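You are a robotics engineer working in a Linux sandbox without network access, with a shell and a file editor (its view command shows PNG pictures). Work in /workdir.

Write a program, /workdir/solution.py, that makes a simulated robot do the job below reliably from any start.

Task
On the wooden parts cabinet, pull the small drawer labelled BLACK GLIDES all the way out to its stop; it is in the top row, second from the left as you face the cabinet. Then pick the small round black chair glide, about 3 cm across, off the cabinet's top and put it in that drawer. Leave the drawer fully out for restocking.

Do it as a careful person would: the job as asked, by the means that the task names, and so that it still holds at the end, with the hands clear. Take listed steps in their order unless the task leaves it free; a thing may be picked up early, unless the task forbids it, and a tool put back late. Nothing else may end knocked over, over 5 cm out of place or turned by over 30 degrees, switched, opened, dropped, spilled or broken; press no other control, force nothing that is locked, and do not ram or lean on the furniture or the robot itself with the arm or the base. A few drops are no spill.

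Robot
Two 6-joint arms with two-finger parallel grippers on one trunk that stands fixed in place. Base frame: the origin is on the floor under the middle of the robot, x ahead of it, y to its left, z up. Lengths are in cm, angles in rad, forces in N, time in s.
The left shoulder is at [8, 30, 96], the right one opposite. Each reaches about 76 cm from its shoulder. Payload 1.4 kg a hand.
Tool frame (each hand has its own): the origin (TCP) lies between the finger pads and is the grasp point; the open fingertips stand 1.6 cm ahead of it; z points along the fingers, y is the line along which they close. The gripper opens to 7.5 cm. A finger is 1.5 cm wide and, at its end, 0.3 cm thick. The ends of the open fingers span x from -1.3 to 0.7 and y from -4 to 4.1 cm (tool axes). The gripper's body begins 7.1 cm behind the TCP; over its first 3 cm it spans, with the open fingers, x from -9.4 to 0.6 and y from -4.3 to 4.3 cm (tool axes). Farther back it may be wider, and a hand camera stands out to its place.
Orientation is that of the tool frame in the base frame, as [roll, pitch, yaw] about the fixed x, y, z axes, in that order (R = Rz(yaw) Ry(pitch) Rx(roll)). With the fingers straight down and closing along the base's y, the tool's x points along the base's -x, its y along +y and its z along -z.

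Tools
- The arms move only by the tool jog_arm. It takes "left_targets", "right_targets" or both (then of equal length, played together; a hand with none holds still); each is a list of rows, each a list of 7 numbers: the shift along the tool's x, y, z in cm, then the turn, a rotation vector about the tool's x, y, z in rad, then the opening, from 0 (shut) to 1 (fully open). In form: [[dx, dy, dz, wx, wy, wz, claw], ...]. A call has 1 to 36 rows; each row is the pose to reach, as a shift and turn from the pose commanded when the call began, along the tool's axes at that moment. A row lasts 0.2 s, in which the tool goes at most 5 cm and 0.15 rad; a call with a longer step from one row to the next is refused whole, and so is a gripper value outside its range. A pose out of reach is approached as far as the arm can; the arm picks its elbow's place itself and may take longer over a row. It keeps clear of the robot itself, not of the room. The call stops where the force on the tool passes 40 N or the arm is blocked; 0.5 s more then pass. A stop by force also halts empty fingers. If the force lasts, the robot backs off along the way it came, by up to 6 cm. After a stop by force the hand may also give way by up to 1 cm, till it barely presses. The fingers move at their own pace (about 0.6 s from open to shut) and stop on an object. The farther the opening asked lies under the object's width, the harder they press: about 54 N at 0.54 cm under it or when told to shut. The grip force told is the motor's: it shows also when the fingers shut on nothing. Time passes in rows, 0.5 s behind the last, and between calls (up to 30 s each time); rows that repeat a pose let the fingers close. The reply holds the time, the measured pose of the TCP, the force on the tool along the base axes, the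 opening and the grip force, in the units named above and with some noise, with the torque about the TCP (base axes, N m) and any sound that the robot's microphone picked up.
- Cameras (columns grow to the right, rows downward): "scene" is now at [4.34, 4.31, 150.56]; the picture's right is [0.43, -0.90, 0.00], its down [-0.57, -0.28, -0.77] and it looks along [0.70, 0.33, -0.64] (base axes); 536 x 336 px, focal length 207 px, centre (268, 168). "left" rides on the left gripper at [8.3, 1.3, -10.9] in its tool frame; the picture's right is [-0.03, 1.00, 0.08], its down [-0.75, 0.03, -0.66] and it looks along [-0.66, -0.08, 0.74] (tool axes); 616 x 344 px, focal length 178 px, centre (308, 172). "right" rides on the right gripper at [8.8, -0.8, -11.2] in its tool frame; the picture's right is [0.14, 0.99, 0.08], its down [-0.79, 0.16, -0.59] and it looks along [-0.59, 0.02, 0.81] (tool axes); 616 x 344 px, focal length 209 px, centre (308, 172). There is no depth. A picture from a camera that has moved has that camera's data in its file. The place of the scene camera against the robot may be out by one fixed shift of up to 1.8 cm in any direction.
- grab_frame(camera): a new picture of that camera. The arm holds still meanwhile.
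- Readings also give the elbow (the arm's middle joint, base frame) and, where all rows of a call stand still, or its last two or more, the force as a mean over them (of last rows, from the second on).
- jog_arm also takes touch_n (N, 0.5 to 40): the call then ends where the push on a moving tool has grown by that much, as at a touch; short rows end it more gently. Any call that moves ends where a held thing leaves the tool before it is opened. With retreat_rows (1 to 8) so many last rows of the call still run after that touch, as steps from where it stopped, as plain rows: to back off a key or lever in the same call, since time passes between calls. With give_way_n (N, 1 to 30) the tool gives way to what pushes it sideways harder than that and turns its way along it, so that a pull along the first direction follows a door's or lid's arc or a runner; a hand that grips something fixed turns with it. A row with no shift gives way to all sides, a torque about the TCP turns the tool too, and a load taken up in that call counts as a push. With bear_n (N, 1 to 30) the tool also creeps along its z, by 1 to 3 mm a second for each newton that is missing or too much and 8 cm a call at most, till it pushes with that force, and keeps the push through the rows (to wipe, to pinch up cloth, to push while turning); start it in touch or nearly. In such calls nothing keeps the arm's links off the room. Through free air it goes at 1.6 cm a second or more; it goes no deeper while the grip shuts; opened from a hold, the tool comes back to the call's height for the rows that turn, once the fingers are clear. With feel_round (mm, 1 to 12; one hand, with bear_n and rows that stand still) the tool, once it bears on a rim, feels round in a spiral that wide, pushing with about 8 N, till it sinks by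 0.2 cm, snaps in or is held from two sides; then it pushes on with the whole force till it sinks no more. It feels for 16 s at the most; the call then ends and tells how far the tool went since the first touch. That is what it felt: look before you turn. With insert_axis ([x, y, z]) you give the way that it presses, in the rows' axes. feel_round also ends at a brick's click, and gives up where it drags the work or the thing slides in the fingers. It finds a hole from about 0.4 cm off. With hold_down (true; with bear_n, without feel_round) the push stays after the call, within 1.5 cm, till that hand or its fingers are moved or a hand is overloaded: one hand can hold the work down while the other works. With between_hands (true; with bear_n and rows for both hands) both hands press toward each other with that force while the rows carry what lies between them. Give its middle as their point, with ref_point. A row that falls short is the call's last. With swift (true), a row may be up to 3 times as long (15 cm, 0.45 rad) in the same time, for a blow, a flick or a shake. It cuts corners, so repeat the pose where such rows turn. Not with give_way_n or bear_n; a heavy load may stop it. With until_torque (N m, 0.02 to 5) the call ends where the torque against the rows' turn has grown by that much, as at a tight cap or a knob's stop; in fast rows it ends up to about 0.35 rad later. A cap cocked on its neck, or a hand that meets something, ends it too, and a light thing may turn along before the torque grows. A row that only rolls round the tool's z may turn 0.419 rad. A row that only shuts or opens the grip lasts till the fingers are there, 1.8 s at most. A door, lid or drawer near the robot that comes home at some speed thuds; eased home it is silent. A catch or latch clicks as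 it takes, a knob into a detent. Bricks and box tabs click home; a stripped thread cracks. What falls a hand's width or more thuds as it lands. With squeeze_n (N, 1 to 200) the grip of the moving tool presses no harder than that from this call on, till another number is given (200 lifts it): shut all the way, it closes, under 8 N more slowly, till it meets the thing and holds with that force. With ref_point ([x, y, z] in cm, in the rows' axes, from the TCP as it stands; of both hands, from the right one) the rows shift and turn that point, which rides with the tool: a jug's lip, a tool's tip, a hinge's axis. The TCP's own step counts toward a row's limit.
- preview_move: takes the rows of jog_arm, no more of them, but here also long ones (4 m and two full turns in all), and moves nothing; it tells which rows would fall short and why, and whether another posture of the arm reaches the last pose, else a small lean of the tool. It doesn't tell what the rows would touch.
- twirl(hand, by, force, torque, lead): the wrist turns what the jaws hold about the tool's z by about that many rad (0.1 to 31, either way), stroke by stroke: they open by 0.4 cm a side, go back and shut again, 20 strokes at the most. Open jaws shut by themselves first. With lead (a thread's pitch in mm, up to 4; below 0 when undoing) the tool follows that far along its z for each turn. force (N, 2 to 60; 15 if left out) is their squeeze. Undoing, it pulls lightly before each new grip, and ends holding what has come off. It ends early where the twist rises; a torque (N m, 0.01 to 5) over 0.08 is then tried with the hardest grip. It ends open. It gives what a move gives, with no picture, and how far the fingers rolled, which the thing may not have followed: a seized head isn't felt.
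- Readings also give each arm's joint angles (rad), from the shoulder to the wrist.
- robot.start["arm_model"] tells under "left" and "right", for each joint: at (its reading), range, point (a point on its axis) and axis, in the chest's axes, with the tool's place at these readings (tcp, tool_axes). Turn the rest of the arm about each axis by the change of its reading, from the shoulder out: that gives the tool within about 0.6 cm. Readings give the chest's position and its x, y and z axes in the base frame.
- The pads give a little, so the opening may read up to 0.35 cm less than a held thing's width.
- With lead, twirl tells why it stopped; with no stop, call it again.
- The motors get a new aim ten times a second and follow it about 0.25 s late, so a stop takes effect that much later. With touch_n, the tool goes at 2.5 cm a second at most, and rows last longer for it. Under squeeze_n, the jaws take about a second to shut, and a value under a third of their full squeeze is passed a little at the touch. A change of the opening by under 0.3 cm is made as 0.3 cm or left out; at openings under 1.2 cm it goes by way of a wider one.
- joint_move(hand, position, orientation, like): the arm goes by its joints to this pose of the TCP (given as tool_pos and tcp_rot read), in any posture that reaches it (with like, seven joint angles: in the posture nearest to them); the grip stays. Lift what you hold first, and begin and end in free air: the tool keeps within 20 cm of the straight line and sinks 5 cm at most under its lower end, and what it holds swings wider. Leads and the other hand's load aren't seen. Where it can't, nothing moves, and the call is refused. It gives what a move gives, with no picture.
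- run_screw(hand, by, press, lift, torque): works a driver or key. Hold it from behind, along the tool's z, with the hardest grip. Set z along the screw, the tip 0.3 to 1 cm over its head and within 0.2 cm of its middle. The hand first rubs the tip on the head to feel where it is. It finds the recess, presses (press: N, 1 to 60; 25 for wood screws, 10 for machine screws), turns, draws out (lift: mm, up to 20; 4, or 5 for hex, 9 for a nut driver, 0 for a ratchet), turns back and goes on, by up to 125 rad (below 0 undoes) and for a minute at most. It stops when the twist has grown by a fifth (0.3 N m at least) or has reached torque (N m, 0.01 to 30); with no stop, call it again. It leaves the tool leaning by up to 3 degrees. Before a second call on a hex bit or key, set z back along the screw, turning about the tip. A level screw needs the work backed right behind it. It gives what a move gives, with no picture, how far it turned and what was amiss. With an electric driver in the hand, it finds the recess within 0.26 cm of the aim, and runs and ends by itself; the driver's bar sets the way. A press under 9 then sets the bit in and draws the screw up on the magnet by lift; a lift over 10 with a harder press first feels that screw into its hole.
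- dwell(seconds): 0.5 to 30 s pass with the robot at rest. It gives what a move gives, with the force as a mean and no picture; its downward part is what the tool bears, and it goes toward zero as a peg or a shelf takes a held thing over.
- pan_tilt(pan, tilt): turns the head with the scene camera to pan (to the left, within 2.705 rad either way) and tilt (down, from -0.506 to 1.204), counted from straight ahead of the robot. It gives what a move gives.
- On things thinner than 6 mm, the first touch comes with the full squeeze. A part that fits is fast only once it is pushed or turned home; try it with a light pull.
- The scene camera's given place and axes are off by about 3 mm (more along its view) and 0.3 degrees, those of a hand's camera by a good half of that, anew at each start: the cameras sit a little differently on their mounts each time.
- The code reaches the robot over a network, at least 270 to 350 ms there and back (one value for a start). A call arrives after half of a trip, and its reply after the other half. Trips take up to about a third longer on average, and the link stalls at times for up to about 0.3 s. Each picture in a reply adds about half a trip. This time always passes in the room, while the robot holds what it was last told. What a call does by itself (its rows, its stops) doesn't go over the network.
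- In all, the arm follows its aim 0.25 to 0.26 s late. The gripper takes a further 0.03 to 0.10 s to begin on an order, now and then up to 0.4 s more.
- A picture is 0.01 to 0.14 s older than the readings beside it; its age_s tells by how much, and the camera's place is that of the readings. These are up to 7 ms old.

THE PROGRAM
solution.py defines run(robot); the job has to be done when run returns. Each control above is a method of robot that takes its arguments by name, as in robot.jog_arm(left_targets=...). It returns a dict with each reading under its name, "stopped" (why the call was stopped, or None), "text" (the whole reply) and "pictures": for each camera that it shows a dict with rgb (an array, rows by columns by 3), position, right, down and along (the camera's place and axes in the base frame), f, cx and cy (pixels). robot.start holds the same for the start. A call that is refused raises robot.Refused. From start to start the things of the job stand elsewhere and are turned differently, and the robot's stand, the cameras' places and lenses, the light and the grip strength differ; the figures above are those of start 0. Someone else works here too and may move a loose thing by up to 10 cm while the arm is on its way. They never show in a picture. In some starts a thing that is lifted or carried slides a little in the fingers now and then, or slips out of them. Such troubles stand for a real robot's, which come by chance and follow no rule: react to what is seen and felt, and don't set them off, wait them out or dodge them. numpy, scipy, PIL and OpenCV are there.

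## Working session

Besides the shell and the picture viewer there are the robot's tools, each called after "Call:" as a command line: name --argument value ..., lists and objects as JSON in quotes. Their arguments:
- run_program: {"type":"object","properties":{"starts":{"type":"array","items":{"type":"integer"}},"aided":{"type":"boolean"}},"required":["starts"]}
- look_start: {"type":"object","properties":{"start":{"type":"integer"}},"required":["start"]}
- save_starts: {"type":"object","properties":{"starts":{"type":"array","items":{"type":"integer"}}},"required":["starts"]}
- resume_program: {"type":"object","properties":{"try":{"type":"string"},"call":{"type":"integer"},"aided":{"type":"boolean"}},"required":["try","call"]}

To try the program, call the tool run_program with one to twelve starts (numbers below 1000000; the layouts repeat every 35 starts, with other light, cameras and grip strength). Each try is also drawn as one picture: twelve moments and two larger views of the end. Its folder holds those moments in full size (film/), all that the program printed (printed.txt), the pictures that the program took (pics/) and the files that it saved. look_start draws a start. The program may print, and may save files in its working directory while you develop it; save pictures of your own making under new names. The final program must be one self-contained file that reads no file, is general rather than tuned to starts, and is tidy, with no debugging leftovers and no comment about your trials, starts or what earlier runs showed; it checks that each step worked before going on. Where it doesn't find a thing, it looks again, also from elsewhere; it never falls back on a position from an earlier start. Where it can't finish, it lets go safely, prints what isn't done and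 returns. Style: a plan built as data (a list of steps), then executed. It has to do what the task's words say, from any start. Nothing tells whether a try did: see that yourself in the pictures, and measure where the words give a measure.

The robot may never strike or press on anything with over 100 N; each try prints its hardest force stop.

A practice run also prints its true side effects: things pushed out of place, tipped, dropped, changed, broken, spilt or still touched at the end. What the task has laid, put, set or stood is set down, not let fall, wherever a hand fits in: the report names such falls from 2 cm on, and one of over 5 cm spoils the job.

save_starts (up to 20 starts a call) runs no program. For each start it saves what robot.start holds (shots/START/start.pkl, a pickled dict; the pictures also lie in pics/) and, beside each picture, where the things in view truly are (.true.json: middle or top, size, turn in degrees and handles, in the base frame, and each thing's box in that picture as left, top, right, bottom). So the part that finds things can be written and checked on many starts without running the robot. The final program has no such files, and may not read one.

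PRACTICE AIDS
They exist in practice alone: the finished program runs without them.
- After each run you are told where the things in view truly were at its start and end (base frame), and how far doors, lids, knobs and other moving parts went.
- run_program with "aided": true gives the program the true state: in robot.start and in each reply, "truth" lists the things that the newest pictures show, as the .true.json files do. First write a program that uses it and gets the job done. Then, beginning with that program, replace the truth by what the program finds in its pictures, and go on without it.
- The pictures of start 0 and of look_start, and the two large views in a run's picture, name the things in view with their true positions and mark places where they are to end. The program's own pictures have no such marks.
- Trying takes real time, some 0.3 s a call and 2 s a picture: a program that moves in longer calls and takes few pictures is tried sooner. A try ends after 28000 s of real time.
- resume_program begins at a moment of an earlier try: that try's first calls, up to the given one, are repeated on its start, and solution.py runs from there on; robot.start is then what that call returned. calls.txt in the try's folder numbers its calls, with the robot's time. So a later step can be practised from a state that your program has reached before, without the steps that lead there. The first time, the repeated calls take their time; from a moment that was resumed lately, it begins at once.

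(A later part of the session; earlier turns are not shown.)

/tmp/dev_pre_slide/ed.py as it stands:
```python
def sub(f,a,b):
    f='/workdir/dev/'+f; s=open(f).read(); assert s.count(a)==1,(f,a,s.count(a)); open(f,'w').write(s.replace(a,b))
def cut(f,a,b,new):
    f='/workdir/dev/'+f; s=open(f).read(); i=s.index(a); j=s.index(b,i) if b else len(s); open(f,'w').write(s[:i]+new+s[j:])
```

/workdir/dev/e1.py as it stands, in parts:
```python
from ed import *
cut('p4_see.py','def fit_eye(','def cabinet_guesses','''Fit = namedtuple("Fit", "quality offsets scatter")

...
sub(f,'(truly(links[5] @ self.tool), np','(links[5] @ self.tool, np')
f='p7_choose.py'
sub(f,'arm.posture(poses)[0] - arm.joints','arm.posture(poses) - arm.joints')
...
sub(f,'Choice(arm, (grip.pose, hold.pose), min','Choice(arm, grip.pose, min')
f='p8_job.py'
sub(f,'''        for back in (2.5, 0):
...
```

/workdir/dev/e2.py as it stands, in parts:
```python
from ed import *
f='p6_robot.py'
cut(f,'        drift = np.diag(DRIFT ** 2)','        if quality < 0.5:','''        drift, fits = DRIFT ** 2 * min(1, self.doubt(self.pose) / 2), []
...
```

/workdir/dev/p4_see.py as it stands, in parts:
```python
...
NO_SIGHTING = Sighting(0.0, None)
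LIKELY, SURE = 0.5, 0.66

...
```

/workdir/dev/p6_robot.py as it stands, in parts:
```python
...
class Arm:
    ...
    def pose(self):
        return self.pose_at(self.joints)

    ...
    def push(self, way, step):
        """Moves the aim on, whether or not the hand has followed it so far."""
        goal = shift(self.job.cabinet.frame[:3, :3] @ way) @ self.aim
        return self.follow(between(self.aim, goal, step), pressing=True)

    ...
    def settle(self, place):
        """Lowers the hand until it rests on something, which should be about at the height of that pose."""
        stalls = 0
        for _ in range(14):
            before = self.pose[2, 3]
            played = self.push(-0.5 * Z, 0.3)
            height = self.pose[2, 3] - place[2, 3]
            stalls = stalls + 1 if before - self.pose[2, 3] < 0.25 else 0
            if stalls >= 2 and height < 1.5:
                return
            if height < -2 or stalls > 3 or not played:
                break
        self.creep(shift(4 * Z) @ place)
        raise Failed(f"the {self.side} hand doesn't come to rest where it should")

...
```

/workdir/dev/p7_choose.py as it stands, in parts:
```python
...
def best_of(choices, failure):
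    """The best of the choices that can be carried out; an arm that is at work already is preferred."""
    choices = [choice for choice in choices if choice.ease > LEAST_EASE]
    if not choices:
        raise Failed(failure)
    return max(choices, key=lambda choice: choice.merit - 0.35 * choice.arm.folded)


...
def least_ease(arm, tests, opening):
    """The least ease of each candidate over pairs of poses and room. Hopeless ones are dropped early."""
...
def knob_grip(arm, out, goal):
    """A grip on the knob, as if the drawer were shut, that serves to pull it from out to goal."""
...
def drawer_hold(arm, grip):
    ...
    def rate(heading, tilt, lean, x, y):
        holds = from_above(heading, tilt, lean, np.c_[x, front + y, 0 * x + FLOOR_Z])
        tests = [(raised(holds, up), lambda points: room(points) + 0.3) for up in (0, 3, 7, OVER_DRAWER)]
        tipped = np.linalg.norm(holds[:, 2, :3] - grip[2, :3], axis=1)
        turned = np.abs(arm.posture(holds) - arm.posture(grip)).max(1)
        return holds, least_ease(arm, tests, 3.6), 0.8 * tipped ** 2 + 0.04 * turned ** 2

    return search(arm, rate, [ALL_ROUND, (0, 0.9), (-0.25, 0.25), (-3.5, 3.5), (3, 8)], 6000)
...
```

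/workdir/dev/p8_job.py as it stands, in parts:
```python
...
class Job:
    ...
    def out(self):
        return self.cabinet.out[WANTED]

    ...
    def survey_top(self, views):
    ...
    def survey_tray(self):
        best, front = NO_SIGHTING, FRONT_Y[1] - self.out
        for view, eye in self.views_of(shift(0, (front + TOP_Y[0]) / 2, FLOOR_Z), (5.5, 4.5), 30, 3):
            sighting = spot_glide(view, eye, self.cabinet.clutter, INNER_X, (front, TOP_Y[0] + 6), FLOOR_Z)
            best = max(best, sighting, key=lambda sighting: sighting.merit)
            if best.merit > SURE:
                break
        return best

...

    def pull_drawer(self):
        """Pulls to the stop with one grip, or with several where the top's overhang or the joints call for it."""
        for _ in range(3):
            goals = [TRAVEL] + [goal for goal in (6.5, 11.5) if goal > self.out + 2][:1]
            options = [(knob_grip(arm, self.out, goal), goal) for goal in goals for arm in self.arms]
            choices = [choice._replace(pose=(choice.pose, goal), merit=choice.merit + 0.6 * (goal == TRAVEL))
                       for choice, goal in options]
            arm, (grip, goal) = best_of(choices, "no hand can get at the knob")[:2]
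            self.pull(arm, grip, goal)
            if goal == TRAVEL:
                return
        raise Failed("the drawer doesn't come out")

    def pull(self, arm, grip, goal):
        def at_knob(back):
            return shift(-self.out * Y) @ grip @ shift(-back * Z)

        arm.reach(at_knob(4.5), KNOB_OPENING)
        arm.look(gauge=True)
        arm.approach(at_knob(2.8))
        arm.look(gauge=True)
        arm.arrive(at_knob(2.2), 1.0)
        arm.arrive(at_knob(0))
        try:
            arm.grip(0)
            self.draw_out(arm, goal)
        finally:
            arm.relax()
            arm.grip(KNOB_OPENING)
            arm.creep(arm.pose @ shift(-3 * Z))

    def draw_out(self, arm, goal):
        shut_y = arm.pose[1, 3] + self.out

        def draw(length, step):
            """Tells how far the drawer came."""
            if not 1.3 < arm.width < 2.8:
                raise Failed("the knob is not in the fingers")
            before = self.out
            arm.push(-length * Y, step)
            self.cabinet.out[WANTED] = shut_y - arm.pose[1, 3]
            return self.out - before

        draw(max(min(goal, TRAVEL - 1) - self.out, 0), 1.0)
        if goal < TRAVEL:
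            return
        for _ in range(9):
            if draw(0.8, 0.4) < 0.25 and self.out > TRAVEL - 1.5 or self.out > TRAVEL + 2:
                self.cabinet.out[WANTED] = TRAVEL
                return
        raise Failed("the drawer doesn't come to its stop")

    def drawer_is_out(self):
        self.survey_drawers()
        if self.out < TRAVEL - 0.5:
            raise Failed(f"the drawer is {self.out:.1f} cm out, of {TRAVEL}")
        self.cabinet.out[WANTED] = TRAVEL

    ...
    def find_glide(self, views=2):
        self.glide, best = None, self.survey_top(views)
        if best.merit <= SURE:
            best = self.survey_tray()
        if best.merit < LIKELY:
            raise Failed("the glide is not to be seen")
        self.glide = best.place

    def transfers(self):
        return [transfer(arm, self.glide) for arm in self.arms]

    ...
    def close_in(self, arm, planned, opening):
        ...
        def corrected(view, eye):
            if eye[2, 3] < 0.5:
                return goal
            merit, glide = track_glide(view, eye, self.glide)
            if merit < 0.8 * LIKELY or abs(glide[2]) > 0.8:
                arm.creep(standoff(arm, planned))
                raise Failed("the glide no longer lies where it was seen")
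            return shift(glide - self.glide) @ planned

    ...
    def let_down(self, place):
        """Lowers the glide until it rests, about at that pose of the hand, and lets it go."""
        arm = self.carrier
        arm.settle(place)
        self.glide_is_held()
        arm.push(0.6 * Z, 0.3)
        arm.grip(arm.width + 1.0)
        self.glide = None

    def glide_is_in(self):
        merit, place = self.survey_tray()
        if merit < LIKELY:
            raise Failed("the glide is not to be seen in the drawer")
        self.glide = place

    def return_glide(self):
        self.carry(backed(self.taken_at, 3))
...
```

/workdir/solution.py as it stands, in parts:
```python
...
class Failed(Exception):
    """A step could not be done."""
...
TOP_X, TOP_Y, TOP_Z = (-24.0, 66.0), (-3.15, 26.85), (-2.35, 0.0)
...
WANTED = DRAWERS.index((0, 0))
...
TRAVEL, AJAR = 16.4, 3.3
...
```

```bash
cd /workdir/dev; python3 - <<'E'
from ed import *
sub('p4_see.py','LIKELY, SURE = 0.5, 0.66','PLAUSIBLE, LIKELY, SURE = 0.4, 0.5, 0.66')
sub('p8_job.py','merit < 0.8 * LIKELY','merit < PLAUSIBLE')
sub('p8_job.py','''        if merit < LIKELY:
            raise Failed("the glide is not to be seen in the drawer")''','''        if merit < PLAUSIBLE:
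            raise Failed("the glide is not to be seen in the drawer")''')
sub('p8_job.py','(front, TOP_Y[0] + 6)','(front, TOP_Y[0] + 3)')
cut('p8_job.py','''        self.glide, best = None, self.survey_top(views)''','''    def transfers''','''        self.glide = None
        found = on_top = self.survey_top(views)
        if on_top.merit <= SURE:
            found = self.survey_tray()
            if found.merit < max(LIKELY, on_top.merit):
                raise Failed("the glide is not to be seen")
        self.glide = found.place

''')
sub('p7_choose.py','''        return holds, least_ease(arm, tests, 3.6), 0.8 * tipped ** 2 + 0.04 * turned ** 2
''','''        cost = 0.8 * tipped ** 2 + 0.04 * turned ** 2 + 0.01 * (x ** 2 + (y - 6) ** 2)
        return holds, least_ease(arm, tests, 3.6), cost
''')
sub('p6_robot.py','''            if stalls >= 2 and height < 1.5:''','''            if stalls >= (2 if height < 0.2 else 3) and height < 1.5:''')
cut('p8_job.py','''    def pull_drawer(self):''','''    def pull(self''','''    def pull_drawer(self):
        """Pulls until the stop is felt, with a new grip where the overhang, the joints or a slip call for it."""
        for _ in range(5):
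            goals = [TRAVEL] + [goal for goal in (6.5, 11.5) if goal > self.out + 2][:1]
            options = [(knob_grip(arm, self.out, goal), goal) for goal in goals for arm in self.arms]
            choices = [choice._replace(pose=(choice.pose, goal), merit=choice.merit + 0.6 * (goal == TRAVEL))
                       for choice, goal in options]
            arm, (grip, goal) = best_of(choices, "no hand can get at the knob")[:2]
            if self.pull(arm, grip, goal):
                break

''')
sub('p8_job.py','''            self.draw_out(arm, goal)
''','''            return self.draw_out(arm, goal)
''')
cut('p8_job.py','''    def draw_out(self, arm, goal):''','''    def drawer_is_out''','''    def draw_out(self, arm, goal):
        """Draws the gripped knob toward the goal. Tells whether the drawer's stop was felt."""
        shut_y = arm.pose[1, 3] + self.out
        strokes = [(max(min(goal, TRAVEL - 1) - self.out, 0), 1.0)] + [(0.8, 0.4)] * (9 if goal == TRAVEL else 0)
        if not 1.3 < arm.width < 2.8:
            raise Failed("the knob is not in the fingers")
        for count, (length, step) in enumerate(strokes):
            before = arm.pose[1, 3]
            arm.push(-length * Y, step)
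            self.cabinet.out[WANTED] = min(shut_y - arm.pose[1, 3], TRAVEL)
            if arm.width < 1.3:
                break
            if count > 1 and before - arm.pose[1, 3] < 0.25 and self.out > TRAVEL - 1.5:
                self.cabinet.out[WANTED] = TRAVEL
                return True
        return False

''')
E
./mk.sh; awk 'length>120{print FILENAME": "FNR": "length}' p[1-9]_*.py; python3 -m pyflakes ../solution.py 2>&1 | head
```

```text
built
p4_see.py: 104: 121
p6_robot.py: 124: 121
python3.13: No module named pyflakes
```

Call:
run_program --starts '[1056,1081,1065,1069,1070,1071,1072,1073,1075,1076,1077,1079]'

```text
start 1056: the program ran to its end; ended at 270 s after 100 calls; force stops 0; side effects: none; picture: runs/032_start1056/film.png
truly, at the start (base frame, cm): black glides drawer middle [59.0, 0.4, 88.0], slid to 3.0 (shut 0.0, open 16.4); felt glide middle [54.6, 8.8, 97.0], turned 96.0 degrees; speaker battery middle [49.1, -26.0, 101.2], turned -94.0 degrees; thirty millimetre beech knob middle [51.3, -41.1, 70.5], turned -97.0 degrees; beige glides drawer middle [59.0, -41.7, 88.0], slid to 0.0 (shut 0.0, open 16.4); beech keys forty drawer middle [59.0, -41.7, 79.5], slid to 0.0 (shut 0.0, open 16.4); battery charger middle [57.9, -47.5, 99.2], turned -94.0 degrees; beech knobs thirty drawer middle [56.1, -41.5, 71.0], slid to 2.92 (shut 0.0, open 16.4); grey glides drawer middle [60.0, -27.7, 88.0], slid to 0.0 (shut 0.0, open 16.4); white glides drawer middle [59.9, 14.4, 88.0], slid to 3.1 (shut 0.0, open 16.4); thirty millimetre beech knob middle [57.1, -41.6, 70.5], turned -99.0 degrees; beech plugs sixteen drawer middle [60.0, -27.7, 79.5], slid to 0.0 (shut 0.0, open 16.4); beech plugs eight drawer middle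 [58.0, -55.7, 88.0], slid to 0.0 (shut 0.0, open 16.4); speaker battery middle [50.0, -13.0, 101.2], turned -91.0 degrees; battery charger power switch middle [57.5, -53.6, 101.3], turned to 0.0 degrees (shut 0.0, open 90.0); beech keys fifty drawer middle [58.0, -55.7, 79.5], slid to 0.0 (shut 0.0, open 16.4)
truly, at the end (base frame, cm): black glides drawer middle [45.6, 1.3, 88.0], slid to 16.39 (shut 0.0, open 16.4); felt glide middle [42.1, 1.6, 86.9], turned 38.0 degrees; cab a top [46.6, 1.3, 86.0], turned -94.0 degrees; speaker battery middle [49.1, -26.0, 101.2], turned -94.0 degrees; speaker battery middle [50.0, -13.0, 101.2], turned -91.0 degrees; battery charger middle [57.9, -47.5, 99.2], turned -94.0 degrees
truly, parts that move: black glides drawer slides from 0 (shut) to 164 (open) mm: 30 at the start, 30 to 164 on the way, 163.9 at the end; beige glides drawer slides from 0 (shut) to 164 (open) mm: 0 at the start, 0 to 0 on the way, 0 at the end; beech keys forty drawer slides from 0 (shut) to 164 (open) mm: 0 at the start, 0 to 0 on the way, 0 at the end; beech knobs thirty drawer slides from 0 (shut) to 164 (open) mm: 29.2 at the start, 29.2 to 29.2 on the way, 29.2 at the end; grey glides drawer slides from 0 (shut) to 164 (open) mm: 0 at the start, 0 to 0 on the way, 0 at the end; white glides drawer slides from 0 (shut) to 164 (open) mm: 31 at the start, 31 to 31 on the way, 31 at the end; beech plugs sixteen drawer slides from 0 (shut) to 164 (open) mm: 0 at the start, 0 to 0 on the way, 0 at the end; beech plugs eight drawer slides from 0 (shut) to 164 (open) mm: 0 at the start, 0 to 0 on the way, 0 at the end
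Done: the glide lies in the drawer, and the drawer is fully out.

start 1081: the program ran to its end; ended at 200 s after 77 calls; force stops 0; side effects: none; picture: runs/032_start1081/film.png
truly, at the start (base frame, cm): black glides drawer middle [69.8, -13.9, 87.6], slid to 3.14 (shut 0.0, open 16.4); felt glide middle [65.0, 7.0, 96.6], turned -106.0 degrees; speaker battery middle [59.9, -27.0, 100.8], turned -93.0 degrees; speaker battery middle [58.5, -39.9, 100.8], turned -96.0 degrees; speaker battery middle [61.2, -14.0, 100.8], turned -90.0 degrees; beech plugs sixteen drawer middle [67.1, -41.8, 79.1], slid to 2.97 (shut 0.0, open 16.4); brown glides drawer middle [71.5, -28.2, 87.6], slid to 0.0 (shut 0.0, open 16.4); grey glides drawer middle [70.0, -42.1, 87.6], slid to 0.0 (shut 0.0, open 16.4); beech plugs fourteen drawer middle [71.5, -28.2, 79.1], slid to 0.0 (shut 0.0, open 16.4); size sixteen beech plug middle [72.4, -39.8, 78.0], turned -91.0 degrees; beech knobs twenty drawer middle [71.5, -28.2, 70.6], slid to 0.0 (shut 0.0, open 16.4); beech knobs twenty-five drawer middle [70.0, -42.1, 70.6], slid to 0.0 (shut 0.0, open 16.4); beech plugs twelve drawer middle [72.9, -14.2, 79.1], slid to 0.0 (shut 0.0, open 16.4); beige glides drawer middle [68.6, -56.0, 87.6], slid to 0.0 (shut 0.0, open 16.4); beech keys forty drawer middle [68.6, -56.0, 79.1], slid to 0.0 (shut 0.0, open 16.4); beech keys seventy drawer middle [72.9, -14.2, 70.6], slid to 0.0 (shut 0.0, open 16.4)
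truly, at the end (base frame, cm): black glides drawer middle [56.6, -12.6, 87.6], slid to 16.4 (shut 0.0, open 16.4); felt glide middle [54.4, -9.7, 86.5], turned -84.0 degrees; cab a top [57.6, -12.7, 85.6], turned -96.0 degrees; speaker battery middle [58.5, -39.9, 100.8], turned -96.0 degrees; speaker battery middle [59.9, -27.0, 100.8], turned -93.0 degrees
truly, parts that move: black glides drawer slides from 0 (shut) to 164 (open) mm: 31.4 at the start, 31.4 to 164 on the way, 164 at the end; beech plugs sixteen drawer slides from 0 (shut) to 164 (open) mm: 29.7 at the start, 29.7 to 29.7 on the way, 29.7 at the end; brown glides drawer slides from 0 (shut) to 164 (open) mm: 0 at the start, 0 to 0 on the way, 0 at the end; grey glides drawer slides from 0 (shut) to 164 (open) mm: 0 at the start, 0 to 0 on the way, 0 at the end; beech plugs fourteen drawer slides from 0 (shut) to 164 (open) mm: 0 at the start, 0 to 0 on the way, 0 at the end; beech knobs twenty drawer slides from 0 (shut) to 164 (open) mm: 0 at the start, 0 to 0 on the way, 0 at the end; beech knobs twenty-five drawer slides from 0 (shut) to 164 (open) mm: 0 at the start, 0 to 0 on the way, 0 at the end; beech plugs twelve drawer slides from 0 (shut) to 164 (open) mm: 0 at the start, 0 to 0 on the way, 0 at the end
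Done: the glide lies in the drawer, and the drawer is fully out.

start 1065: the program ran to its end; ended at 796 s after 263 calls; force stops 0; side effects: none; picture: runs/032_start1065/film.png
truly, at the start (base frame, cm): black glides drawer middle [64.9, -0.1, 88.0], slid to 0.0 (shut 0.0, open 16.4); twenty-five millimetre beech knob middle [54.7, -27.3, 70.4], turned -98.0 degrees; speaker battery middle [60.9, 10.7, 101.2], turned -104.0 degrees; white glides drawer middle [66.1, 13.9, 88.0], slid to 0.0 (shut 0.0, open 16.4); grey glides drawer middle [62.5, -28.0, 88.0], slid to 0.0 (shut 0.0, open 16.4); beech plugs ten drawer middle [66.1, 13.9, 79.5], slid to 0.0 (shut 0.0, open 16.4); beige glides drawer middle [61.4, -41.9, 88.0], slid to 0.0 (shut 0.0, open 16.4); beech plugs sixteen drawer middle [62.5, -28.0, 79.5], slid to -0.0 (shut 0.0, open 16.4); sixty millimetre beech tenon key middle [59.5, 12.0, 69.5], turned -8.0 degrees; beech knobs twenty-five drawer middle [59.6, -27.7, 71.0], slid to 3.0 (shut 0.0, open 16.4); beech keys forty drawer middle [61.4, -41.9, 79.5], slid to 0.0 (shut 0.0, open 16.4); speaker battery middle [60.0, -17.2, 101.2], turned -95.0 degrees; beech keys sixty drawer middle [63.5, 14.1, 71.0], slid to 2.56 (shut 0.0, open 16.4); brown glides drawer middle [61.1, -13.8, 88.0], slid to 2.65 (shut 0.0, open 16.4); beech knobs thirty drawer middle [58.6, -41.7, 71.0], slid to 2.78 (shut 0.0, open 16.4); twenty-five millimetre beech knob middle [60.5, -27.8, 70.4], turned -100.0 degrees
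truly, at the end (base frame, cm): black glides drawer middle [48.6, 1.3, 88.0], slid to 16.4 (shut 0.0, open 16.4); felt glide middle [46.1, 2.1, 87.4], turned 89.0 degrees; cab a top [49.6, 1.2, 86.0], turned -95.0 degrees; speaker battery middle [60.0, -17.2, 101.2], turned -95.0 degrees
truly, parts that move: black glides drawer slides from 0 (shut) to 164 (open) mm: 0 at the start, 0 to 164 on the way, 164 at the end; white glides drawer slides from 0 (shut) to 164 (open) mm: 0 at the start, 0 to 0 on the way, 0 at the end; grey glides drawer slides from 0 (shut) to 164 (open) mm: 0 at the start, 0 to 0 on the way, 0 at the end; beech plugs ten drawer slides from 0 (shut) to 164 (open) mm: 0 at the start, 0 to 0 on the way, 0 at the end; beige glides drawer slides from 0 (shut) to 164 (open) mm: 0 at the start, 0 to 0 on the way, 0 at the end; beech plugs sixteen drawer slides from 0 (shut) to 164 (open) mm: -0 at the start, -0 to -0 on the way, -0 at the end; beech knobs twenty-five drawer slides from 0 (shut) to 164 (open) mm: 30 at the start, 30 to 30 on the way, 30 at the end; beech keys forty drawer slides from 0 (shut) to 164 (open) mm: 0 at the start, 0 to 0 on the way, 0 at the end
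draw the glide within reach: the glide is not to be seen
find the glide: the glide is not to be seen
Done: the glide lies in the drawer, and the drawer is fully out.

start 1069: the program ran to its end; ended at 268 s after 95 calls; force stops 0; side effects: none; picture: runs/032_start1069/film.png
truly, at the start (base frame, cm): black glides drawer middle [64.6, 35.7, 88.0], slid to 2.68 (shut 0.0, open 16.4); beech plugs ten drawer middle [50.8, 39.1, 79.5], slid to 0.0 (shut 0.0, open 16.4); beech keys sixty drawer middle [50.6, 36.3, 71.0], slid to 2.81 (shut 0.0, open 16.4); sixty millimetre beech tenon key middle [52.8, 32.3, 69.5], turned 84.0 degrees; sixty millimetre beech tenon key middle [53.4, 41.9, 69.5], turned 83.0 degrees; beech shims six drawer middle [50.6, 36.6, 62.5], slid to 2.55 (shut 0.0, open 16.4); six millimetre beech shim middle [50.6, 37.5, 60.8], turned -6.0 degrees; beech plugs twelve drawer middle [64.7, 38.4, 79.5], slid to 0.0 (shut 0.0, open 16.4); speaker battery middle [67.3, 34.3, 101.2], turned -22.0 degrees; beech keys seventy drawer middle [64.7, 38.4, 71.0], slid to 0.0 (shut 0.0, open 16.4); oak plugs sixteen drawer middle [50.8, 39.1, 54.0], slid to 0.0 (shut 0.0, open 16.4)
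truly, at the end (base frame, cm): black glides drawer middle [63.9, 22.0, 88.0], slid to 16.4 (shut 0.0, open 16.4); felt glide middle [65.6, 16.6, 86.9], turned -137.0 degrees; cab a top [64.0, 23.1, 86.0], turned -3.0 degrees; white glides drawer middle [50.8, 39.1, 88.0], slid to 0.0 (shut 0.0, open 16.4); beech plugs ten drawer middle [50.8, 39.1, 79.5], slid to 0.0 (shut 0.0, open 16.4)
truly, parts that move: black glides drawer slides from 0 (shut) to 164 (open) mm: 26.8 at the start, 26.8 to 164 on the way, 164 at the end; beech plugs ten drawer slides from 0 (shut) to 164 (open) mm: 0 at the start, 0 to 0 on the way, 0 at the end; beech keys sixty drawer slides from 0 (shut) to 164 (open) mm: 28.1 at the start, 28.1 to 28.1 on the way, 28.1 at the end; beech shims six drawer slides from 0 (shut) to 164 (open) mm: 25.5 at the start, 25.5 to 25.5 on the way, 25.5 at the end; beech plugs twelve drawer slides from 0 (shut) to 164 (open) mm: 0 at the start, 0 to 0 on the way, 0 at the end; beech keys seventy drawer slides from 0 (shut) to 164 (open) mm: 0 at the start, 0 to 0 on the way, 0 at the end; oak plugs sixteen drawer slides from 0 (shut) to 164 (open) mm: 0 at the start, 0 to 0 on the way, 0 at the end; beech plugs fourteen drawer slides from 0 (shut) to 164 (open) mm: 30.2 at the start, 30.2 to 30.2 on the way, 30.2 at the end
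Done: the glide lies in the drawer, and the drawer is fully out.

start 1070: the program ran to its end; ended at 210 s after 67 calls; force stops 0; side effects: none; picture: runs/032_start1070/film.png
truly, at the start (base frame, cm): black glides drawer middle [56.9, 39.6, 88.2], slid to 2.59 (shut 0.0, open 16.4); felt glide middle [56.0, 43.3, 97.1], turned 29.0 degrees; beech plugs ten drawer middle [47.7, 50.1, 79.7], slid to 3.22 (shut 0.0, open 16.4); white glides drawer middle [50.2, 52.1, 88.2], slid to 0.0 (shut 0.0, open 16.4); beech keys sixty drawer middle [48.0, 50.3, 71.2], slid to 2.75 (shut 0.0, open 16.4); sixty millimetre beech tenon key middle [46.6, 46.0, 69.7], turned 36.0 degrees; beech shims six drawer middle [50.2, 52.1, 62.7], slid to 0.0 (shut 0.0, open 16.4); speaker battery middle [52.4, 34.6, 101.4], turned -45.0 degrees
truly, at the end (base frame, cm): black glides drawer middle [46.2, 30.9, 88.2], slid to 16.39 (shut 0.0, open 16.4); felt glide middle [44.0, 29.3, 87.0], turned -1.0 degrees; cab a top [47.0, 31.5, 86.2], turned -51.0 degrees; speaker battery middle [52.4, 34.6, 101.4], turned -45.0 degrees; white glides drawer middle [50.2, 52.1, 88.2], slid to 0.0 (shut 0.0, open 16.4); speaker battery middle [60.5, 24.5, 101.4], turned -48.0 degrees; beech plugs ten drawer middle [47.7, 50.1, 79.7], slid to 3.22 (shut 0.0, open 16.4)
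truly, parts that move: black glides drawer slides from 0 (shut) to 164 (open) mm: 25.9 at the start, 25.9 to 164 on the way, 163.9 at the end; beech plugs ten drawer slides from 0 (shut) to 164 (open) mm: 32.2 at the start, 32.2 to 32.2 on the way, 32.2 at the end; white glides drawer slides from 0 (shut) to 164 (open) mm: 0 at the start, 0 to 0 on the way, 0 at the end; beech keys sixty drawer slides from 0 (shut) to 164 (open) mm: 27.5 at the start, 27.5 to 27.5 on the way, 27.5 at the end; beech shims six drawer slides from 0 (shut) to 164 (open) mm: 0 at the start, 0 to 0 on the way, 0 at the end; brown glides drawer slides from 0 (shut) to 164 (open) mm: 0 at the start, 0 to 0 on the way, 0 at the end; beech plugs twelve drawer slides from 0 (shut) to 164 (open) mm: 0 at the start, 0 to 0 on the way, 0 at the end; workshop light switch turns from 0 (shut) to 60 (open) degrees: 60 at the start, 60 to 60 on the way, 60 at the end
Done: the glide lies in the drawer, and the drawer is fully out.

start 1071: the program ran to its end; ended at 280 s after 92 calls; force stops 0; side effects: none; picture: runs/032_start1071/film.png
truly, at the start (base frame, cm): black glides drawer middle [66.4, 30.3, 86.7], slid to 0.0 (shut 0.0, open 16.4); felt glide middle [62.7, 41.9, 95.6], turned 90.0 degrees; beech plugs ten drawer middle [56.0, 39.6, 78.2], slid to 0.0 (shut 0.0, open 16.4); speaker battery middle [60.4, 26.9, 99.9], turned -30.0 degrees; beech keys sixty drawer middle [56.0, 39.6, 69.7], slid to 0.0 (shut 0.0, open 16.4); beech plugs twelve drawer middle [64.7, 28.4, 78.2], slid to 2.56 (shut 0.0, open 16.4); sixty millimetre beech tenon key middle [57.9, 45.7, 68.2], turned 47.0 degrees; beech shims six drawer middle [56.0, 39.6, 61.2], slid to 0.0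 (shut 0.0, open 16.4); beech keys seventy drawer middle [66.4, 30.3, 69.7], slid to 0.0 (shut 0.0, open 16.4); six millimetre beech shim middle [56.5, 40.4, 59.5], turned -45.0 degrees; speaker battery middle [71.7, 20.9, 99.9], turned -39.0 degrees
truly, at the end (base frame, cm): black glides drawer middle [55.5, 18.1, 86.7], slid to 16.4 (shut 0.0, open 16.4); felt glide middle [53.5, 15.4, 85.5], turned 42.0 degrees; cab a top [56.2, 18.8, 84.7], turned -42.0 degrees; white glides drawer middle [56.0, 39.6, 86.7], slid to 0.0 (shut 0.0, open 16.4); speaker battery middle [60.4, 26.9, 99.9], turned -30.0 degrees
truly, parts that move: black glides drawer slides from 0 (shut) to 164 (open) mm: 0 at the start, 0 to 164 on the way, 164 at the end; beech plugs ten drawer slides from 0 (shut) to 164 (open) mm: 0 at the start, 0 to 0 on the way, 0 at the end; beech keys sixty drawer slides from 0 (shut) to 164 (open) mm: 0 at the start, 0 to 0 on the way, 0 at the end; beech plugs twelve drawer slides from 0 (shut) to 164 (open) mm: 25.6 at the start, 25.6 to 25.6 on the way, 25.6 at the end; beech shims six drawer slides from 0 (shut) to 164 (open) mm: 0 at the start, 0 to 0 on the way, 0 at the end; beech keys seventy drawer slides from 0 (shut) to 164 (open) mm: 0 at the start, 0 to 0 on the way, 0 at the end; workshop light switch turns from 0 (shut) to 60 (open) degrees: 60 at the start, 60 to 60 on the way, 60 at the end; finishing room light switch turns from 0 (shut) to 60 (open) degrees: 60 at the start, 60 to 60 on the way, 60 at the end
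pick the glide up: the glide no longer lies where it was seen
Done: the glide lies in the drawer, and the drawer is fully out.

start 1072: the program ran to its end; ended at 449 s after 157 calls; force stops 0; side effects: none; picture: runs/032_start1072/film.png
truly, at the start (base frame, cm): black glides drawer middle [60.3, -2.8, 86.9], slid to 3.16 (shut 0.0, open 16.4); felt glide middle [59.2, 1.8, 95.9], turned 115.0 degrees; beige glides drawer middle [56.5, -44.7, 86.9], slid to 2.62 (shut 0.0, open 16.4); grey glides drawer middle [60.6, -31.0, 86.9], slid to 0.0 (shut 0.0, open 16.4); white glides drawer middle [64.9, 10.7, 86.9], slid to 0.0 (shut 0.0, open 16.4); beech plugs sixteen drawer middle [60.6, -31.0, 78.4], slid to 0.0 (shut 0.0, open 16.4); beech plugs ten drawer middle [64.9, 10.7, 78.4], slid to 0.0 (shut 0.0, open 16.4); beech keys forty drawer middle [59.1, -45.0, 78.4], slid to 0.0 (shut 0.0, open 16.4); brown glides drawer middle [62.0, -17.1, 86.9], slid to 0.0 (shut 0.0, open 16.4); battery charger middle [57.6, -50.5, 98.2], turned -96.0 degrees; beech knobs twenty-five drawer middle [60.6, -31.0, 69.9], slid to 0.0 (shut 0.0, open 16.4); beech plugs fourteen drawer middle [62.0, -17.1, 78.4], slid to 0.0 (shut 0.0, open 16.4); beech keys sixty drawer middle [64.9, 10.7, 69.9], slid to 0.0 (shut 0.0, open 16.4); size ten oak plug middle [54.2, -32.8, 60.3], turned -95.0 degrees; size ten oak plug middle [54.6, -28.0, 60.3], turned -95.0 degrees; beech knobs thirty drawer middle [59.1, -45.0, 69.9], slid to 0.0 (shut 0.0, open 16.4)
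truly, at the end (base frame, cm): black glides drawer middle [47.2, -1.5, 86.9], slid to 16.39 (shut 0.0, open 16.4); felt glide middle [43.4, -1.6, 85.8], turned 24.0 degrees; cab a top [48.2, -1.6, 84.9], turned -96.0 degrees; beige glides drawer middle [56.5, -44.7, 86.9], slid to 2.62 (shut 0.0, open 16.4); battery charger middle [57.6, -50.5, 98.2], turned -96.0 degrees
truly, parts that move: black glides drawer slides from 0 (shut) to 164 (open) mm: 31.6 at the start, 31.6 to 164 on the way, 163.9 at the end; beige glides drawer slides from 0 (shut) to 164 (open) mm: 26.2 at the start, 26.2 to 26.2 on the way, 26.2 at the end; grey glides drawer slides from 0 (shut) to 164 (open) mm: 0 at the start, 0 to 0 on the way, 0 at the end; white glides drawer slides from 0 (shut) to 164 (open) mm: 0 at the start, 0 to 0 on the way, 0 at the end; beech plugs sixteen drawer slides from 0 (shut) to 164 (open) mm: 0 at the start, 0 to 0 on the way, 0 at the end; beech plugs ten drawer slides from 0 (shut) to 164 (open) mm: 0 at the start, 0 to 0 on the way, 0 at the end; beech keys forty drawer slides from 0 (shut) to 164 (open) mm: 0 at the start, 0 to 0 on the way, 0 at the end; brown glides drawer slides from 0 (shut) to 164 (open) mm: 0 at the start, 0 to 0 on the way, 0 at the end
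pick the glide up: the glide no longer lies where it was seen
pick the glide up: the glide no longer lies where it was seen
pick the glide up: the glide no longer lies where it was seen
pick the glide up: the glide no longer lies where it was seen
Done: the glide lies in the drawer, and the drawer is fully out.

start 1073: the program ran to its end; ended at 244 s after 87 calls; force stops 0; side effects: none; picture: runs/032_start1073/film.png
truly, at the start (base frame, cm): black glides drawer middle [62.1, 56.1, 88.1], slid to 2.78 (shut 0.0, open 16.4); felt glide middle [42.8, 57.2, 97.1], turned 155.0 degrees; white glides drawer middle [48.2, 54.6, 88.1], slid to 3.27 (shut 0.0, open 16.4); beech plugs ten drawer middle [48.0, 57.9, 79.6], slid to 0.0 (shut 0.0, open 16.4); beech keys sixty drawer middle [48.0, 57.9, 71.1], slid to 0.0 (shut 0.0, open 16.4); speaker battery middle [51.1, 55.9, 101.3], turned -1.0 degrees; beech shims six drawer middle [48.0, 57.9, 62.6], slid to 0.0 (shut 0.0, open 16.4)
truly, at the end (base frame, cm): black glides drawer middle [63.0, 42.5, 88.1], slid to 16.4 (shut 0.0, open 16.4); felt glide middle [65.8, 38.6, 87.0], turned 111.0 degrees; cab a top [63.0, 43.5, 86.1], turned 4.0 degrees; white glides drawer middle [48.2, 54.6, 88.1], slid to 3.27 (shut 0.0, open 16.4); speaker battery middle [51.1, 55.9, 101.3], turned -1.0 degrees
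truly, parts that move: black glides drawer slides from 0 (shut) to 164 (open) mm: 27.8 at the start, 27.8 to 164 on the way, 164 at the end; white glides drawer slides from 0 (shut) to 164 (open) mm: 32.7 at the start, 32.7 to 32.7 on the way, 32.7 at the end; beech plugs ten drawer slides from 0 (shut) to 164 (open) mm: 0 at the start, 0 to 0 on the way, 0 at the end; beech keys sixty drawer slides from 0 (shut) to 164 (open) mm: 0 at the start, 0 to 0 on the way, 0 at the end; beech shims six drawer slides from 0 (shut) to 164 (open) mm: 0 at the start, 0 to 0 on the way, 0 at the end; beech plugs twelve drawer slides from 0 (shut) to 164 (open) mm: 26.8 at the start, 26.8 to 26.8 on the way, 26.8 at the end; workshop light switch turns from 0 (shut) to 60 (open) degrees: 60 at the start, 60 to 60 on the way, 60 at the end; beech keys seventy drawer slides from 0 (shut) to 164 (open) mm: 29.1 at the start, 29.1 to 29.1 on the way, 29.1 at the end
pick the glide up: the glide no longer lies where it was seen
Done: the glide lies in the drawer, and the drawer is fully out.

start 1075: the program ran to its end; ended at 463 s after 163 calls; force stops 0; side effects: none; picture: runs/032_start1075/film.png
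truly, at the start (base frame, cm): black glides drawer middle [67.0, 14.6, 87.3], slid to 0.0 (shut 0.0, open 16.4); felt glide middle [58.8, 25.0, 96.2], turned 161.0 degrees; white glides drawer middle [57.8, 25.0, 87.3], slid to 0.0 (shut 0.0, open 16.4); beech plugs ten drawer middle [55.8, 23.3, 78.8], slid to 2.67 (shut 0.0, open 16.4); size ten beech plug middle [55.1, 19.4, 77.7], turned -54.0 degrees; beech keys sixty drawer middle [57.8, 25.0, 70.3], slid to 0.0 (shut 0.0, open 16.4); speaker battery middle [59.9, 13.7, 100.4], turned -47.0 degrees; beech shims six drawer middle [57.8, 25.0, 61.8], slid to 0.0 (shut 0.0, open 16.4); six millimetre beech shim middle [58.4, 25.7, 60.1], turned -52.0 degrees; beech plugs twelve drawer middle [67.0, 14.6, 78.8], slid to 0.0 (shut 0.0, open 16.4); beech keys seventy drawer middle [67.0, 14.6, 70.3], slid to 0.0 (shut 0.0, open 16.4)
truly, at the end (base frame, cm): black glides drawer middle [54.7, 3.7, 87.3], slid to 16.4 (shut 0.0, open 16.4); felt glide middle [52.3, 0.4, 86.1], turned 170.0 degrees; cab a top [55.5, 4.4, 85.3], turned -49.0 degrees; white glides drawer middle [57.8, 25.0, 87.3], slid to 0.0 (shut 0.0, open 16.4); size ten beech plug middle [51.9, 23.3, 77.7], turned -51.0 degrees
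truly, parts that move: black glides drawer slides from 0 (shut) to 164 (open) mm: 0 at the start, 0 to 164 on the way, 164 at the end; white glides drawer slides from 0 (shut) to 164 (open) mm: 0 at the start, 0 to 0 on the way, 0 at the end; beech plugs ten drawer slides from 0 (shut) to 164 (open) mm: 26.7 at the start, 26.7 to 26.7 on the way, 26.7 at the end; beech keys sixty drawer slides from 0 (shut) to 164 (open) mm: 0 at the start, 0 to 0 on the way, 0 at the end; beech shims six drawer slides from 0 (shut) to 164 (open) mm: 0 at the start, 0 to 0 on the way, 0 at the end; beech plugs twelve drawer slides from 0 (shut) to 164 (open) mm: 0 at the start, 0 to 0 on the way, 0 at the end; beech keys seventy drawer slides from 0 (shut) to 164 (open) mm: 0 at the start, 0 to 0 on the way, 0 at the end; brown glides drawer slides from 0 (shut) to 164 (open) mm: 26.2 at the start, 26.2 to 26.2 on the way, 26.2 at the end
pick the glide up: the glide no longer lies where it was seen
pick the glide up: the glide no longer lies where it was seen
pick the glide up: the glide no longer lies where it was seen
pick the glide up: the glide no longer lies where it was seen
pick the glide up: the glide no longer lies where it was seen
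Done: the glide lies in the drawer, and the drawer is fully out.

start 1076: the program ran to its end; ended at 251 s after 83 calls; force stops 0; side effects: none; picture: runs/032_start1076/film.png
truly, at the start (base frame, cm): black glides drawer middle [63.1, -17.4, 87.6], slid to 2.78 (shut 0.0, open 16.4); felt glide middle [68.3, 4.8, 96.5], turned 127.0 degrees; battery charger middle [33.0, -54.9, 98.7], turned -132.0 degrees; battery charger power switch middle [29.0, -59.4, 100.7], turned to 0.0 degrees (shut 0.0, open 90.0); beech plugs eight drawer middle [25.9, -59.3, 87.6], slid to 2.77 (shut 0.0, open 16.4); beige glides drawer middle [37.3, -50.7, 87.6], slid to 0.0 (shut 0.0, open 16.4); battery charger lead middle [41.9, -65.4, 100.8]; grey glides drawer middle [46.6, -40.2, 87.6], slid to 0.0 (shut 0.0, open 16.4); beech keys forty drawer middle [37.3, -50.7, 79.1], slid to 0.0 (shut 0.0, open 16.4); beech keys fifty drawer middle [28.0, -61.1, 79.1], slid to 0.0 (shut 0.0, open 16.4); speaker battery middle [50.6, -30.4, 100.7], turned -132.0 degrees; size sixteen beech plug middle [40.2, -37.9, 78.0], turned -137.0 degrees; beech plugs sixteen drawer middle [44.2, -38.0, 79.1], slid to 3.22 (shut 0.0, open 16.4); size sixteen beech plug middle [46.3, -43.3, 78.0], turned -126.0 degrees; size sixteen beech plug middle [43.7, -34.3, 78.0], turned -134.0 degrees; beech knobs thirty drawer middle [37.3, -50.7, 70.6], slid to 0.0 (shut 0.0, open 16.4)
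truly, at the end (base frame, cm): black glides drawer middle [52.9, -8.4, 87.6], slid to 16.39 (shut 0.0, open 16.4); felt glide middle [51.4, -7.2, 86.4], turned 120.0 degrees; cab a top [53.6, -9.0, 85.6], turned -132.0 degrees; battery charger middle [33.0, -54.9, 98.7], turned -132.0 degrees; battery charger power switch middle [29.0, -59.4, 100.7], turned to 0.0 degrees (shut 0.0, open 90.0); beige glides drawer middle [37.3, -50.7, 87.6], slid to 0.0 (shut 0.0, open 16.4); speaker battery middle [50.6, -30.4, 100.7], turned -132.0 degrees; grey glides drawer middle [46.6, -40.2, 87.6], slid to 0.0 (shut 0.0, open 16.4); beech plugs eight drawer middle [25.9, -59.3, 87.6], slid to 2.77 (shut 0.0, open 16.4); size sixteen beech plug middle [40.2, -37.9, 78.0], turned -137.0 degrees; size sixteen beech plug middle [43.7, -34.3, 78.0], turned -134.0 degrees; beech plugs sixteen drawer middle [44.2, -38.0, 79.1], slid to 3.22 (shut 0.0, open 16.4); beech keys forty drawer middle [37.3, -50.7, 79.1], slid to 0.0 (shut 0.0, open 16.4); brown glides drawer middle [53.9, -28.0, 87.6], slid to 2.57 (shut 0.0, open 16.4); beech keys fifty drawer middle [28.0, -61.1, 79.1], slid to 0.0 (shut 0.0, open 16.4); speaker battery middle [59.2, -20.7, 100.7], turned -129.0 degrees
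truly, parts that move: black glides drawer slides from 0 (shut) to 164 (open) mm: 27.8 at the start, 27.8 to 164 on the way, 163.9 at the end; battery charger power switch turns from 0 (shut) to 90 (open) degrees: 0 at the start, 0 to 0 on the way, 0 at the end; beech plugs eight drawer slides from 0 (shut) to 164 (open) mm: 27.7 at the start, 27.7 to 27.7 on the way, 27.7 at the end; beige glides drawer slides from 0 (shut) to 164 (open) mm: 0 at the start, 0 to 0 on the way, 0 at the end; grey glides drawer slides from 0 (shut) to 164 (open) mm: 0 at the start, 0 to 0 on the way, 0 at the end; beech keys forty drawer slides from 0 (shut) to 164 (open) mm: 0 at the start, 0 to 0 on the way, 0 at the end; beech keys fifty drawer slides from 0 (shut) to 164 (open) mm: 0 at the start, 0 to 0 on the way, 0 at the end; beech plugs sixteen drawer slides from 0 (shut) to 164 (open) mm: 32.2 at the start, 32.2 to 32.2 on the way, 32.2 at the end
pick the glide up: the glide no longer lies where it was seen
Done: the glide lies in the drawer, and the drawer is fully out.

start 1077: the program ran to its end; ended at 209 s after 84 calls; force stops 0; side effects: none; picture: runs/032_start1077/film.png
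truly, at the start (base frame, cm): black glides drawer middle [65.7, 3.5, 88.3], slid to 0.0 (shut 0.0, open 16.4); felt glide middle [63.9, 18.6, 97.2], turned 57.0 degrees; speaker battery middle [55.4, -23.7, 101.5], turned -89.0 degrees; white glides drawer middle [65.4, 17.5, 88.3], slid to 0.0 (shut 0.0, open 16.4); beech plugs ten drawer middle [65.4, 17.5, 79.8], slid to 0.0 (shut 0.0, open 16.4); grey glides drawer middle [62.9, -24.6, 88.3], slid to 3.18 (shut 0.0, open 16.4); beech keys sixty drawer middle [65.4, 17.5, 71.3], slid to 0.0 (shut 0.0, open 16.4); speaker battery middle [55.2, -10.7, 101.5], turned -86.0 degrees; speaker battery middle [55.0, 2.3, 101.5], turned -83.0 degrees; seventy millimetre beech tenon key middle [58.7, 5.9, 69.8], turned -2.0 degrees; beige glides drawer middle [66.3, -38.5, 88.3], slid to 0.0 (shut 0.0, open 16.4); beech plugs sixteen drawer middle [66.1, -24.5, 79.8], slid to -0.0 (shut 0.0, open 16.4); beech keys forty drawer middle [66.3, -38.5, 79.8], slid to 0.0 (shut 0.0, open 16.4); beech plugs twelve drawer middle [65.7, 3.5, 79.8], slid to 0.0 (shut 0.0, open 16.4); beech shims six drawer middle [65.4, 17.5, 62.8], slid to 0.0 (shut 0.0, open 16.4); battery charger middle [65.3, -44.0, 99.7], turned -89.0 degrees
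truly, at the end (base frame, cm): black glides drawer middle [49.3, 3.2, 88.3], slid to 16.4 (shut 0.0, open 16.4); felt glide middle [46.3, 0.5, 87.1], turned -13.0 degrees; cab a top [50.3, 3.2, 86.3], turned -89.0 degrees; speaker battery middle [55.4, -23.7, 101.5], turned -89.0 degrees; speaker battery middle [55.2, -10.7, 101.5], turned -86.0 degrees
truly, parts that move: black glides drawer slides from 0 (shut) to 164 (open) mm: 0 at the start, 0 to 164 on the way, 164 at the end; white glides drawer slides from 0 (shut) to 164 (open) mm: 0 at the start, 0 to 0 on the way, 0 at the end; beech plugs ten drawer slides from 0 (shut) to 164 (open) mm: 0 at the start, 0 to 0 on the way, 0 at the end; grey glides drawer slides from 0 (shut) to 164 (open) mm: 31.8 at the start, 31.8 to 31.8 on the way, 31.8 at the end; beech keys sixty drawer slides from 0 (shut) to 164 (open) mm: 0 at the start, 0 to 0 on the way, 0 at the end; beige glides drawer slides from 0 (shut) to 164 (open) mm: 0 at the start, 0 to 0 on the way, 0 at the end; beech plugs sixteen drawer slides from 0 (shut) to 164 (open) mm: -0 at the start, -0 to -0 on the way, -0 at the end; beech keys forty drawer slides from 0 (shut) to 164 (open) mm: 0 at the start, 0 to 0 on the way, 0 at the end
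Done: the glide lies in the drawer, and the drawer is fully out.

start 1079: the program ran to its end; ended at 233 s after 75 calls; force stops 0; side effects: none; picture: runs/032_start1079/film.png
truly, at the start (base frame, cm): black glides drawer middle [61.7, -5.1, 87.8], slid to 2.93 (shut 0.0, open 16.4); felt glide middle [56.6, 11.2, 96.8], turned -58.0 degrees; white glides drawer middle [52.8, 5.7, 87.8], slid to 2.99 (shut 0.0, open 16.4); beech plugs ten drawer middle [55.1, 7.6, 79.3], slid to 0.0 (shut 0.0, open 16.4); brown glides drawer middle [72.9, -14.0, 87.8], slid to 0.0 (shut 0.0, open 16.4); beech keys sixty drawer middle [53.0, 5.9, 70.8], slid to 2.74 (shut 0.0, open 16.4); beech plugs twelve drawer middle [64.0, -3.2, 79.3], slid to 0.0 (shut 0.0, open 16.4); beech plugs fourteen drawer middle [72.9, -14.0, 79.3], slid to 0.0 (shut 0.0, open 16.4); beech keys seventy drawer middle [62.1, -4.8, 70.8], slid to 2.52 (shut 0.0, open 16.4); beech knobs twenty drawer middle [72.9, -14.0, 70.8], slid to 0.0 (shut 0.0, open 16.4); beech shims six drawer middle [55.1, 7.6, 62.3], slid to 0.0 (shut 0.0, open 16.4); oak plugs eight drawer middle [70.9, -15.7, 62.3], slid to 2.57 (shut 0.0, open 16.4); beech plugs sixteen drawer middle [81.7, -24.9, 79.3], slid to 0.0 (shut 0.0, open 16.4); beech knobs twenty-five drawer middle [79.6, -26.6, 70.8], slid to 2.76 (shut 0.0, open 16.4); twenty-five millimetre beech knob middle [80.3, -26.0, 70.3], turned -56.0 degrees; beech shims nine drawer middle [64.0, -3.2, 62.3], slid to 0.0 (shut 0.0, open 16.4)
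truly, at the end (base frame, cm): black glides drawer middle [51.3, -13.6, 87.8], slid to 16.4 (shut 0.0, open 16.4); felt glide middle [50.5, -16.2, 86.7], turned -98.0 degrees; cab a top [52.1, -12.9, 85.9], turned -51.0 degrees
truly, parts that move: black glides drawer slides from 0 (shut) to 164 (open) mm: 29.3 at the start, 29.2 to 164 on the way, 164 at the end; white glides drawer slides from 0 (shut) to 164 (open) mm: 29.9 at the start, 29.9 to 29.9 on the way, 29.9 at the end; beech plugs ten drawer slides from 0 (shut) to 164 (open) mm: 0 at the start, 0 to 0 on the way, 0 at the end; brown glides drawer slides from 0 (shut) to 164 (open) mm: 0 at the start, 0 to 0 on the way, 0 at the end; beech keys sixty drawer slides from 0 (shut) to 164 (open) mm: 27.4 at the start, 27.4 to 27.4 on the way, 27.4 at the end; beech plugs twelve drawer slides from 0 (shut) to 164 (open) mm: 0 at the start, 0 to 0 on the way, 0 at the end; beech plugs fourteen drawer slides from 0 (shut) to 164 (open) mm: 0 at the start, 0 to 0 on the way, 0 at the end; beech keys seventy drawer slides from 0 (shut) to 164 (open) mm: 25.2 at the start, 25.2 to 25.2 on the way, 25.2 at the end
Done: the glide lies in the drawer, and the drawer is fully out.
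```

```bash
cd /workdir/dev; for s in 1072 1075; do echo "--- $s"; awk '/== pick the/{p=1} /== find|== check/{p=0} p' ../runs/032_start$s/log.txt | grep "GLIDE\|CHOOSE\|LOOK" | sed 's/he glide to the drawer.*->//; s/ dq.*//' | cut -c1-110 | head -34; done
```

```text
--- 1072
 153.6 CHOOSE  l [-4.8,7,1.9] z[0.2,0.63,-0.75] y[-0.95,0.3,0]
 172.1 LOOK 11 l q 0.96 d [-0.02,-0.06,-0.12] [-0.3,0.1,0]
 172.1 GLIDE 11 [-4.36,7.61,0.13] 0.8
 175.5 GLIDE 12 [-4.33,7.57,0.1] 0.76
 182.0 GLIDE 13 [-4.36,7.55,0.05] 0.33
 201.5 CHOOSE  l [-4.5,6.9,1.9] z[0.2,0.63,-0.75] y[-0.95,0.3,-0]
 220.0 LOOK 16 l q 0.96 d [0.01,-0.08,-0.06] [-0.2,0.1,-0]
 220.0 GLIDE 16 [-4.42,7.66,0.05] 0.8
 223.4 GLIDE 17 [-4.4,7.67,0.1] 0.76
 228.9 GLIDE 18 [-4.55,7.71,0.1] 0.29
 255.4 CHOOSE  l [-4.8,6.9,1.9] z[0.23,0.62,-0.75] y[-0.94,0.35,-0]
 275.4 LOOK 21 l q 0.92 d [-0.03,0.04,-0.01] [-0,-0,0]
 275.4 GLIDE 21 [-4.39,7.55,0.1] 0.79
 278.6 GLIDE 22 [-4.39,7.55,0.11] 0.74
 285.2 GLIDE 23 [-4.38,7.58,0.27] 0.26
 304.6 CHOOSE  l [-4.4,7.1,1.9] z[0.25,0.61,-0.75] y[-0.92,0.38,0]
 321.2 LOOK 26 l q 0.95 d [-0.04,-0.01,-0.14] [-0.2,0.1,0]
 321.2 GLIDE 26 [-4.26,7.76,-0.01] 0.79
 324.2 GLIDE 27 [-4.26,7.74,-0.04] 0.68
 329.7 GLIDE 28 [-4.27,7.78,0.03] 0.34
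 349.7 CHOOSE  l [-4.8,6.9,1.9] z[0.25,0.61,-0.75] y[-0.92,0.39,0]
 366.4 LOOK 31 l q 0.96 d [-0.08,0.02,0.01] [-0,0.1,0.1]
 366.4 GLIDE 31 [-4.35,7.56,0.12] 0.79
 369.7 GLIDE 32 [-4.37,7.56,0.12] 0.72
 375.1 GLIDE 33 [-4.42,7.55,0.09] 0.42
--- 1075
 100.4 CHOOSE  l [-13.5,12.5,2] z[0.38,0.42,-0.83] y[-0.75,0.67,-0]
 114.6 LOOK 8 l q 0.71 0.58 0.63 d [-0.06,0.05,0.01] [-0.1,-0,0.1]
 114.6 GLIDE 8 None 0.0
 151.0 CHOOSE  l [-11.2,5.7,1.9] z[0.72,0.04,-0.69] y[-0.05,1,0]
 177.0 LOOK 12 l q 0.79 0.71 d [-0.02,0.08,-0.03] [0.1,-0,0]
 177.0 GLIDE 12 [-10.41,5.55,0.16] 0.51
 180.4 GLIDE 13 [-10.44,5.56,0.13] 0.49
 186.6 GLIDE 14 [-10.47,5.58,0.11] 0.38
 204.8 CHOOSE  l [-11.2,5.8,1.9] z[0.72,0.04,-0.69] y[-0.05,1,0]
 225.2 LOOK 17 l q 0.86 0.76 d [0,-0.02,0] [-0,0,-0.1]
 225.2 GLIDE 17 [-10.44,5.66,0.06] 0.55
 228.5 GLIDE 18 [-10.4,5.45,0.14] 0.53
 234.8 GLIDE 19 [-10.43,5.47,0.14] 0.4
 252.7 CHOOSE  l [-11.2,5.7,1.9] z[0.72,0.06,-0.69] y[-0.08,1,-0]
 270.3 LOOK 22 l q 0.81 0.69 d [-0.01,-0,-0.02] [-0,0,-0]
 270.3 GLIDE 22 [-10.45,5.67,0.06] 0.52
 273.9 GLIDE 23 [-10.42,5.42,0.13] 0.47
 279.0 GLIDE 24 [-10.45,5.5,0.09] 0.4
 296.7 CHOOSE  l [-11.2,5.7,1.9] z[0.73,0.02,-0.69] y[-0.03,1,0]
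 314.4 LOOK 27 l q 0.8 0.77 d [0,0,-0.09] [-0.1,0.1,-0]
 314.4 GLIDE 27 [-10.46,5.68,0.04] 0.56
 318.0 GLIDE 28 [-10.45,5.41,0.11] 0.48
 324.1 GLIDE 29 [-10.48,5.5,0.05] 0.34
 342.4 CHOOSE  l [-11.2,5.8,1.9] z[0.72,0.02,-0.69] y[-0.03,1,-0]
 363.5 LOOK 32 l q 0.87 0.81 d [-0.02,0.13,0.04] [0.2,-0.1,0]
 363.5 GLIDE 32 [-10.38,5.61,0.13] 0.54
 367.1 GLIDE 33 [-10.39,5.59,0.14] 0.52
 373.2 GLIDE 34 [-10.56,5.64,-0.39] 0.41
 380.9 GLIDE 35 [-10.44,5.78,0.05] 0.42
```

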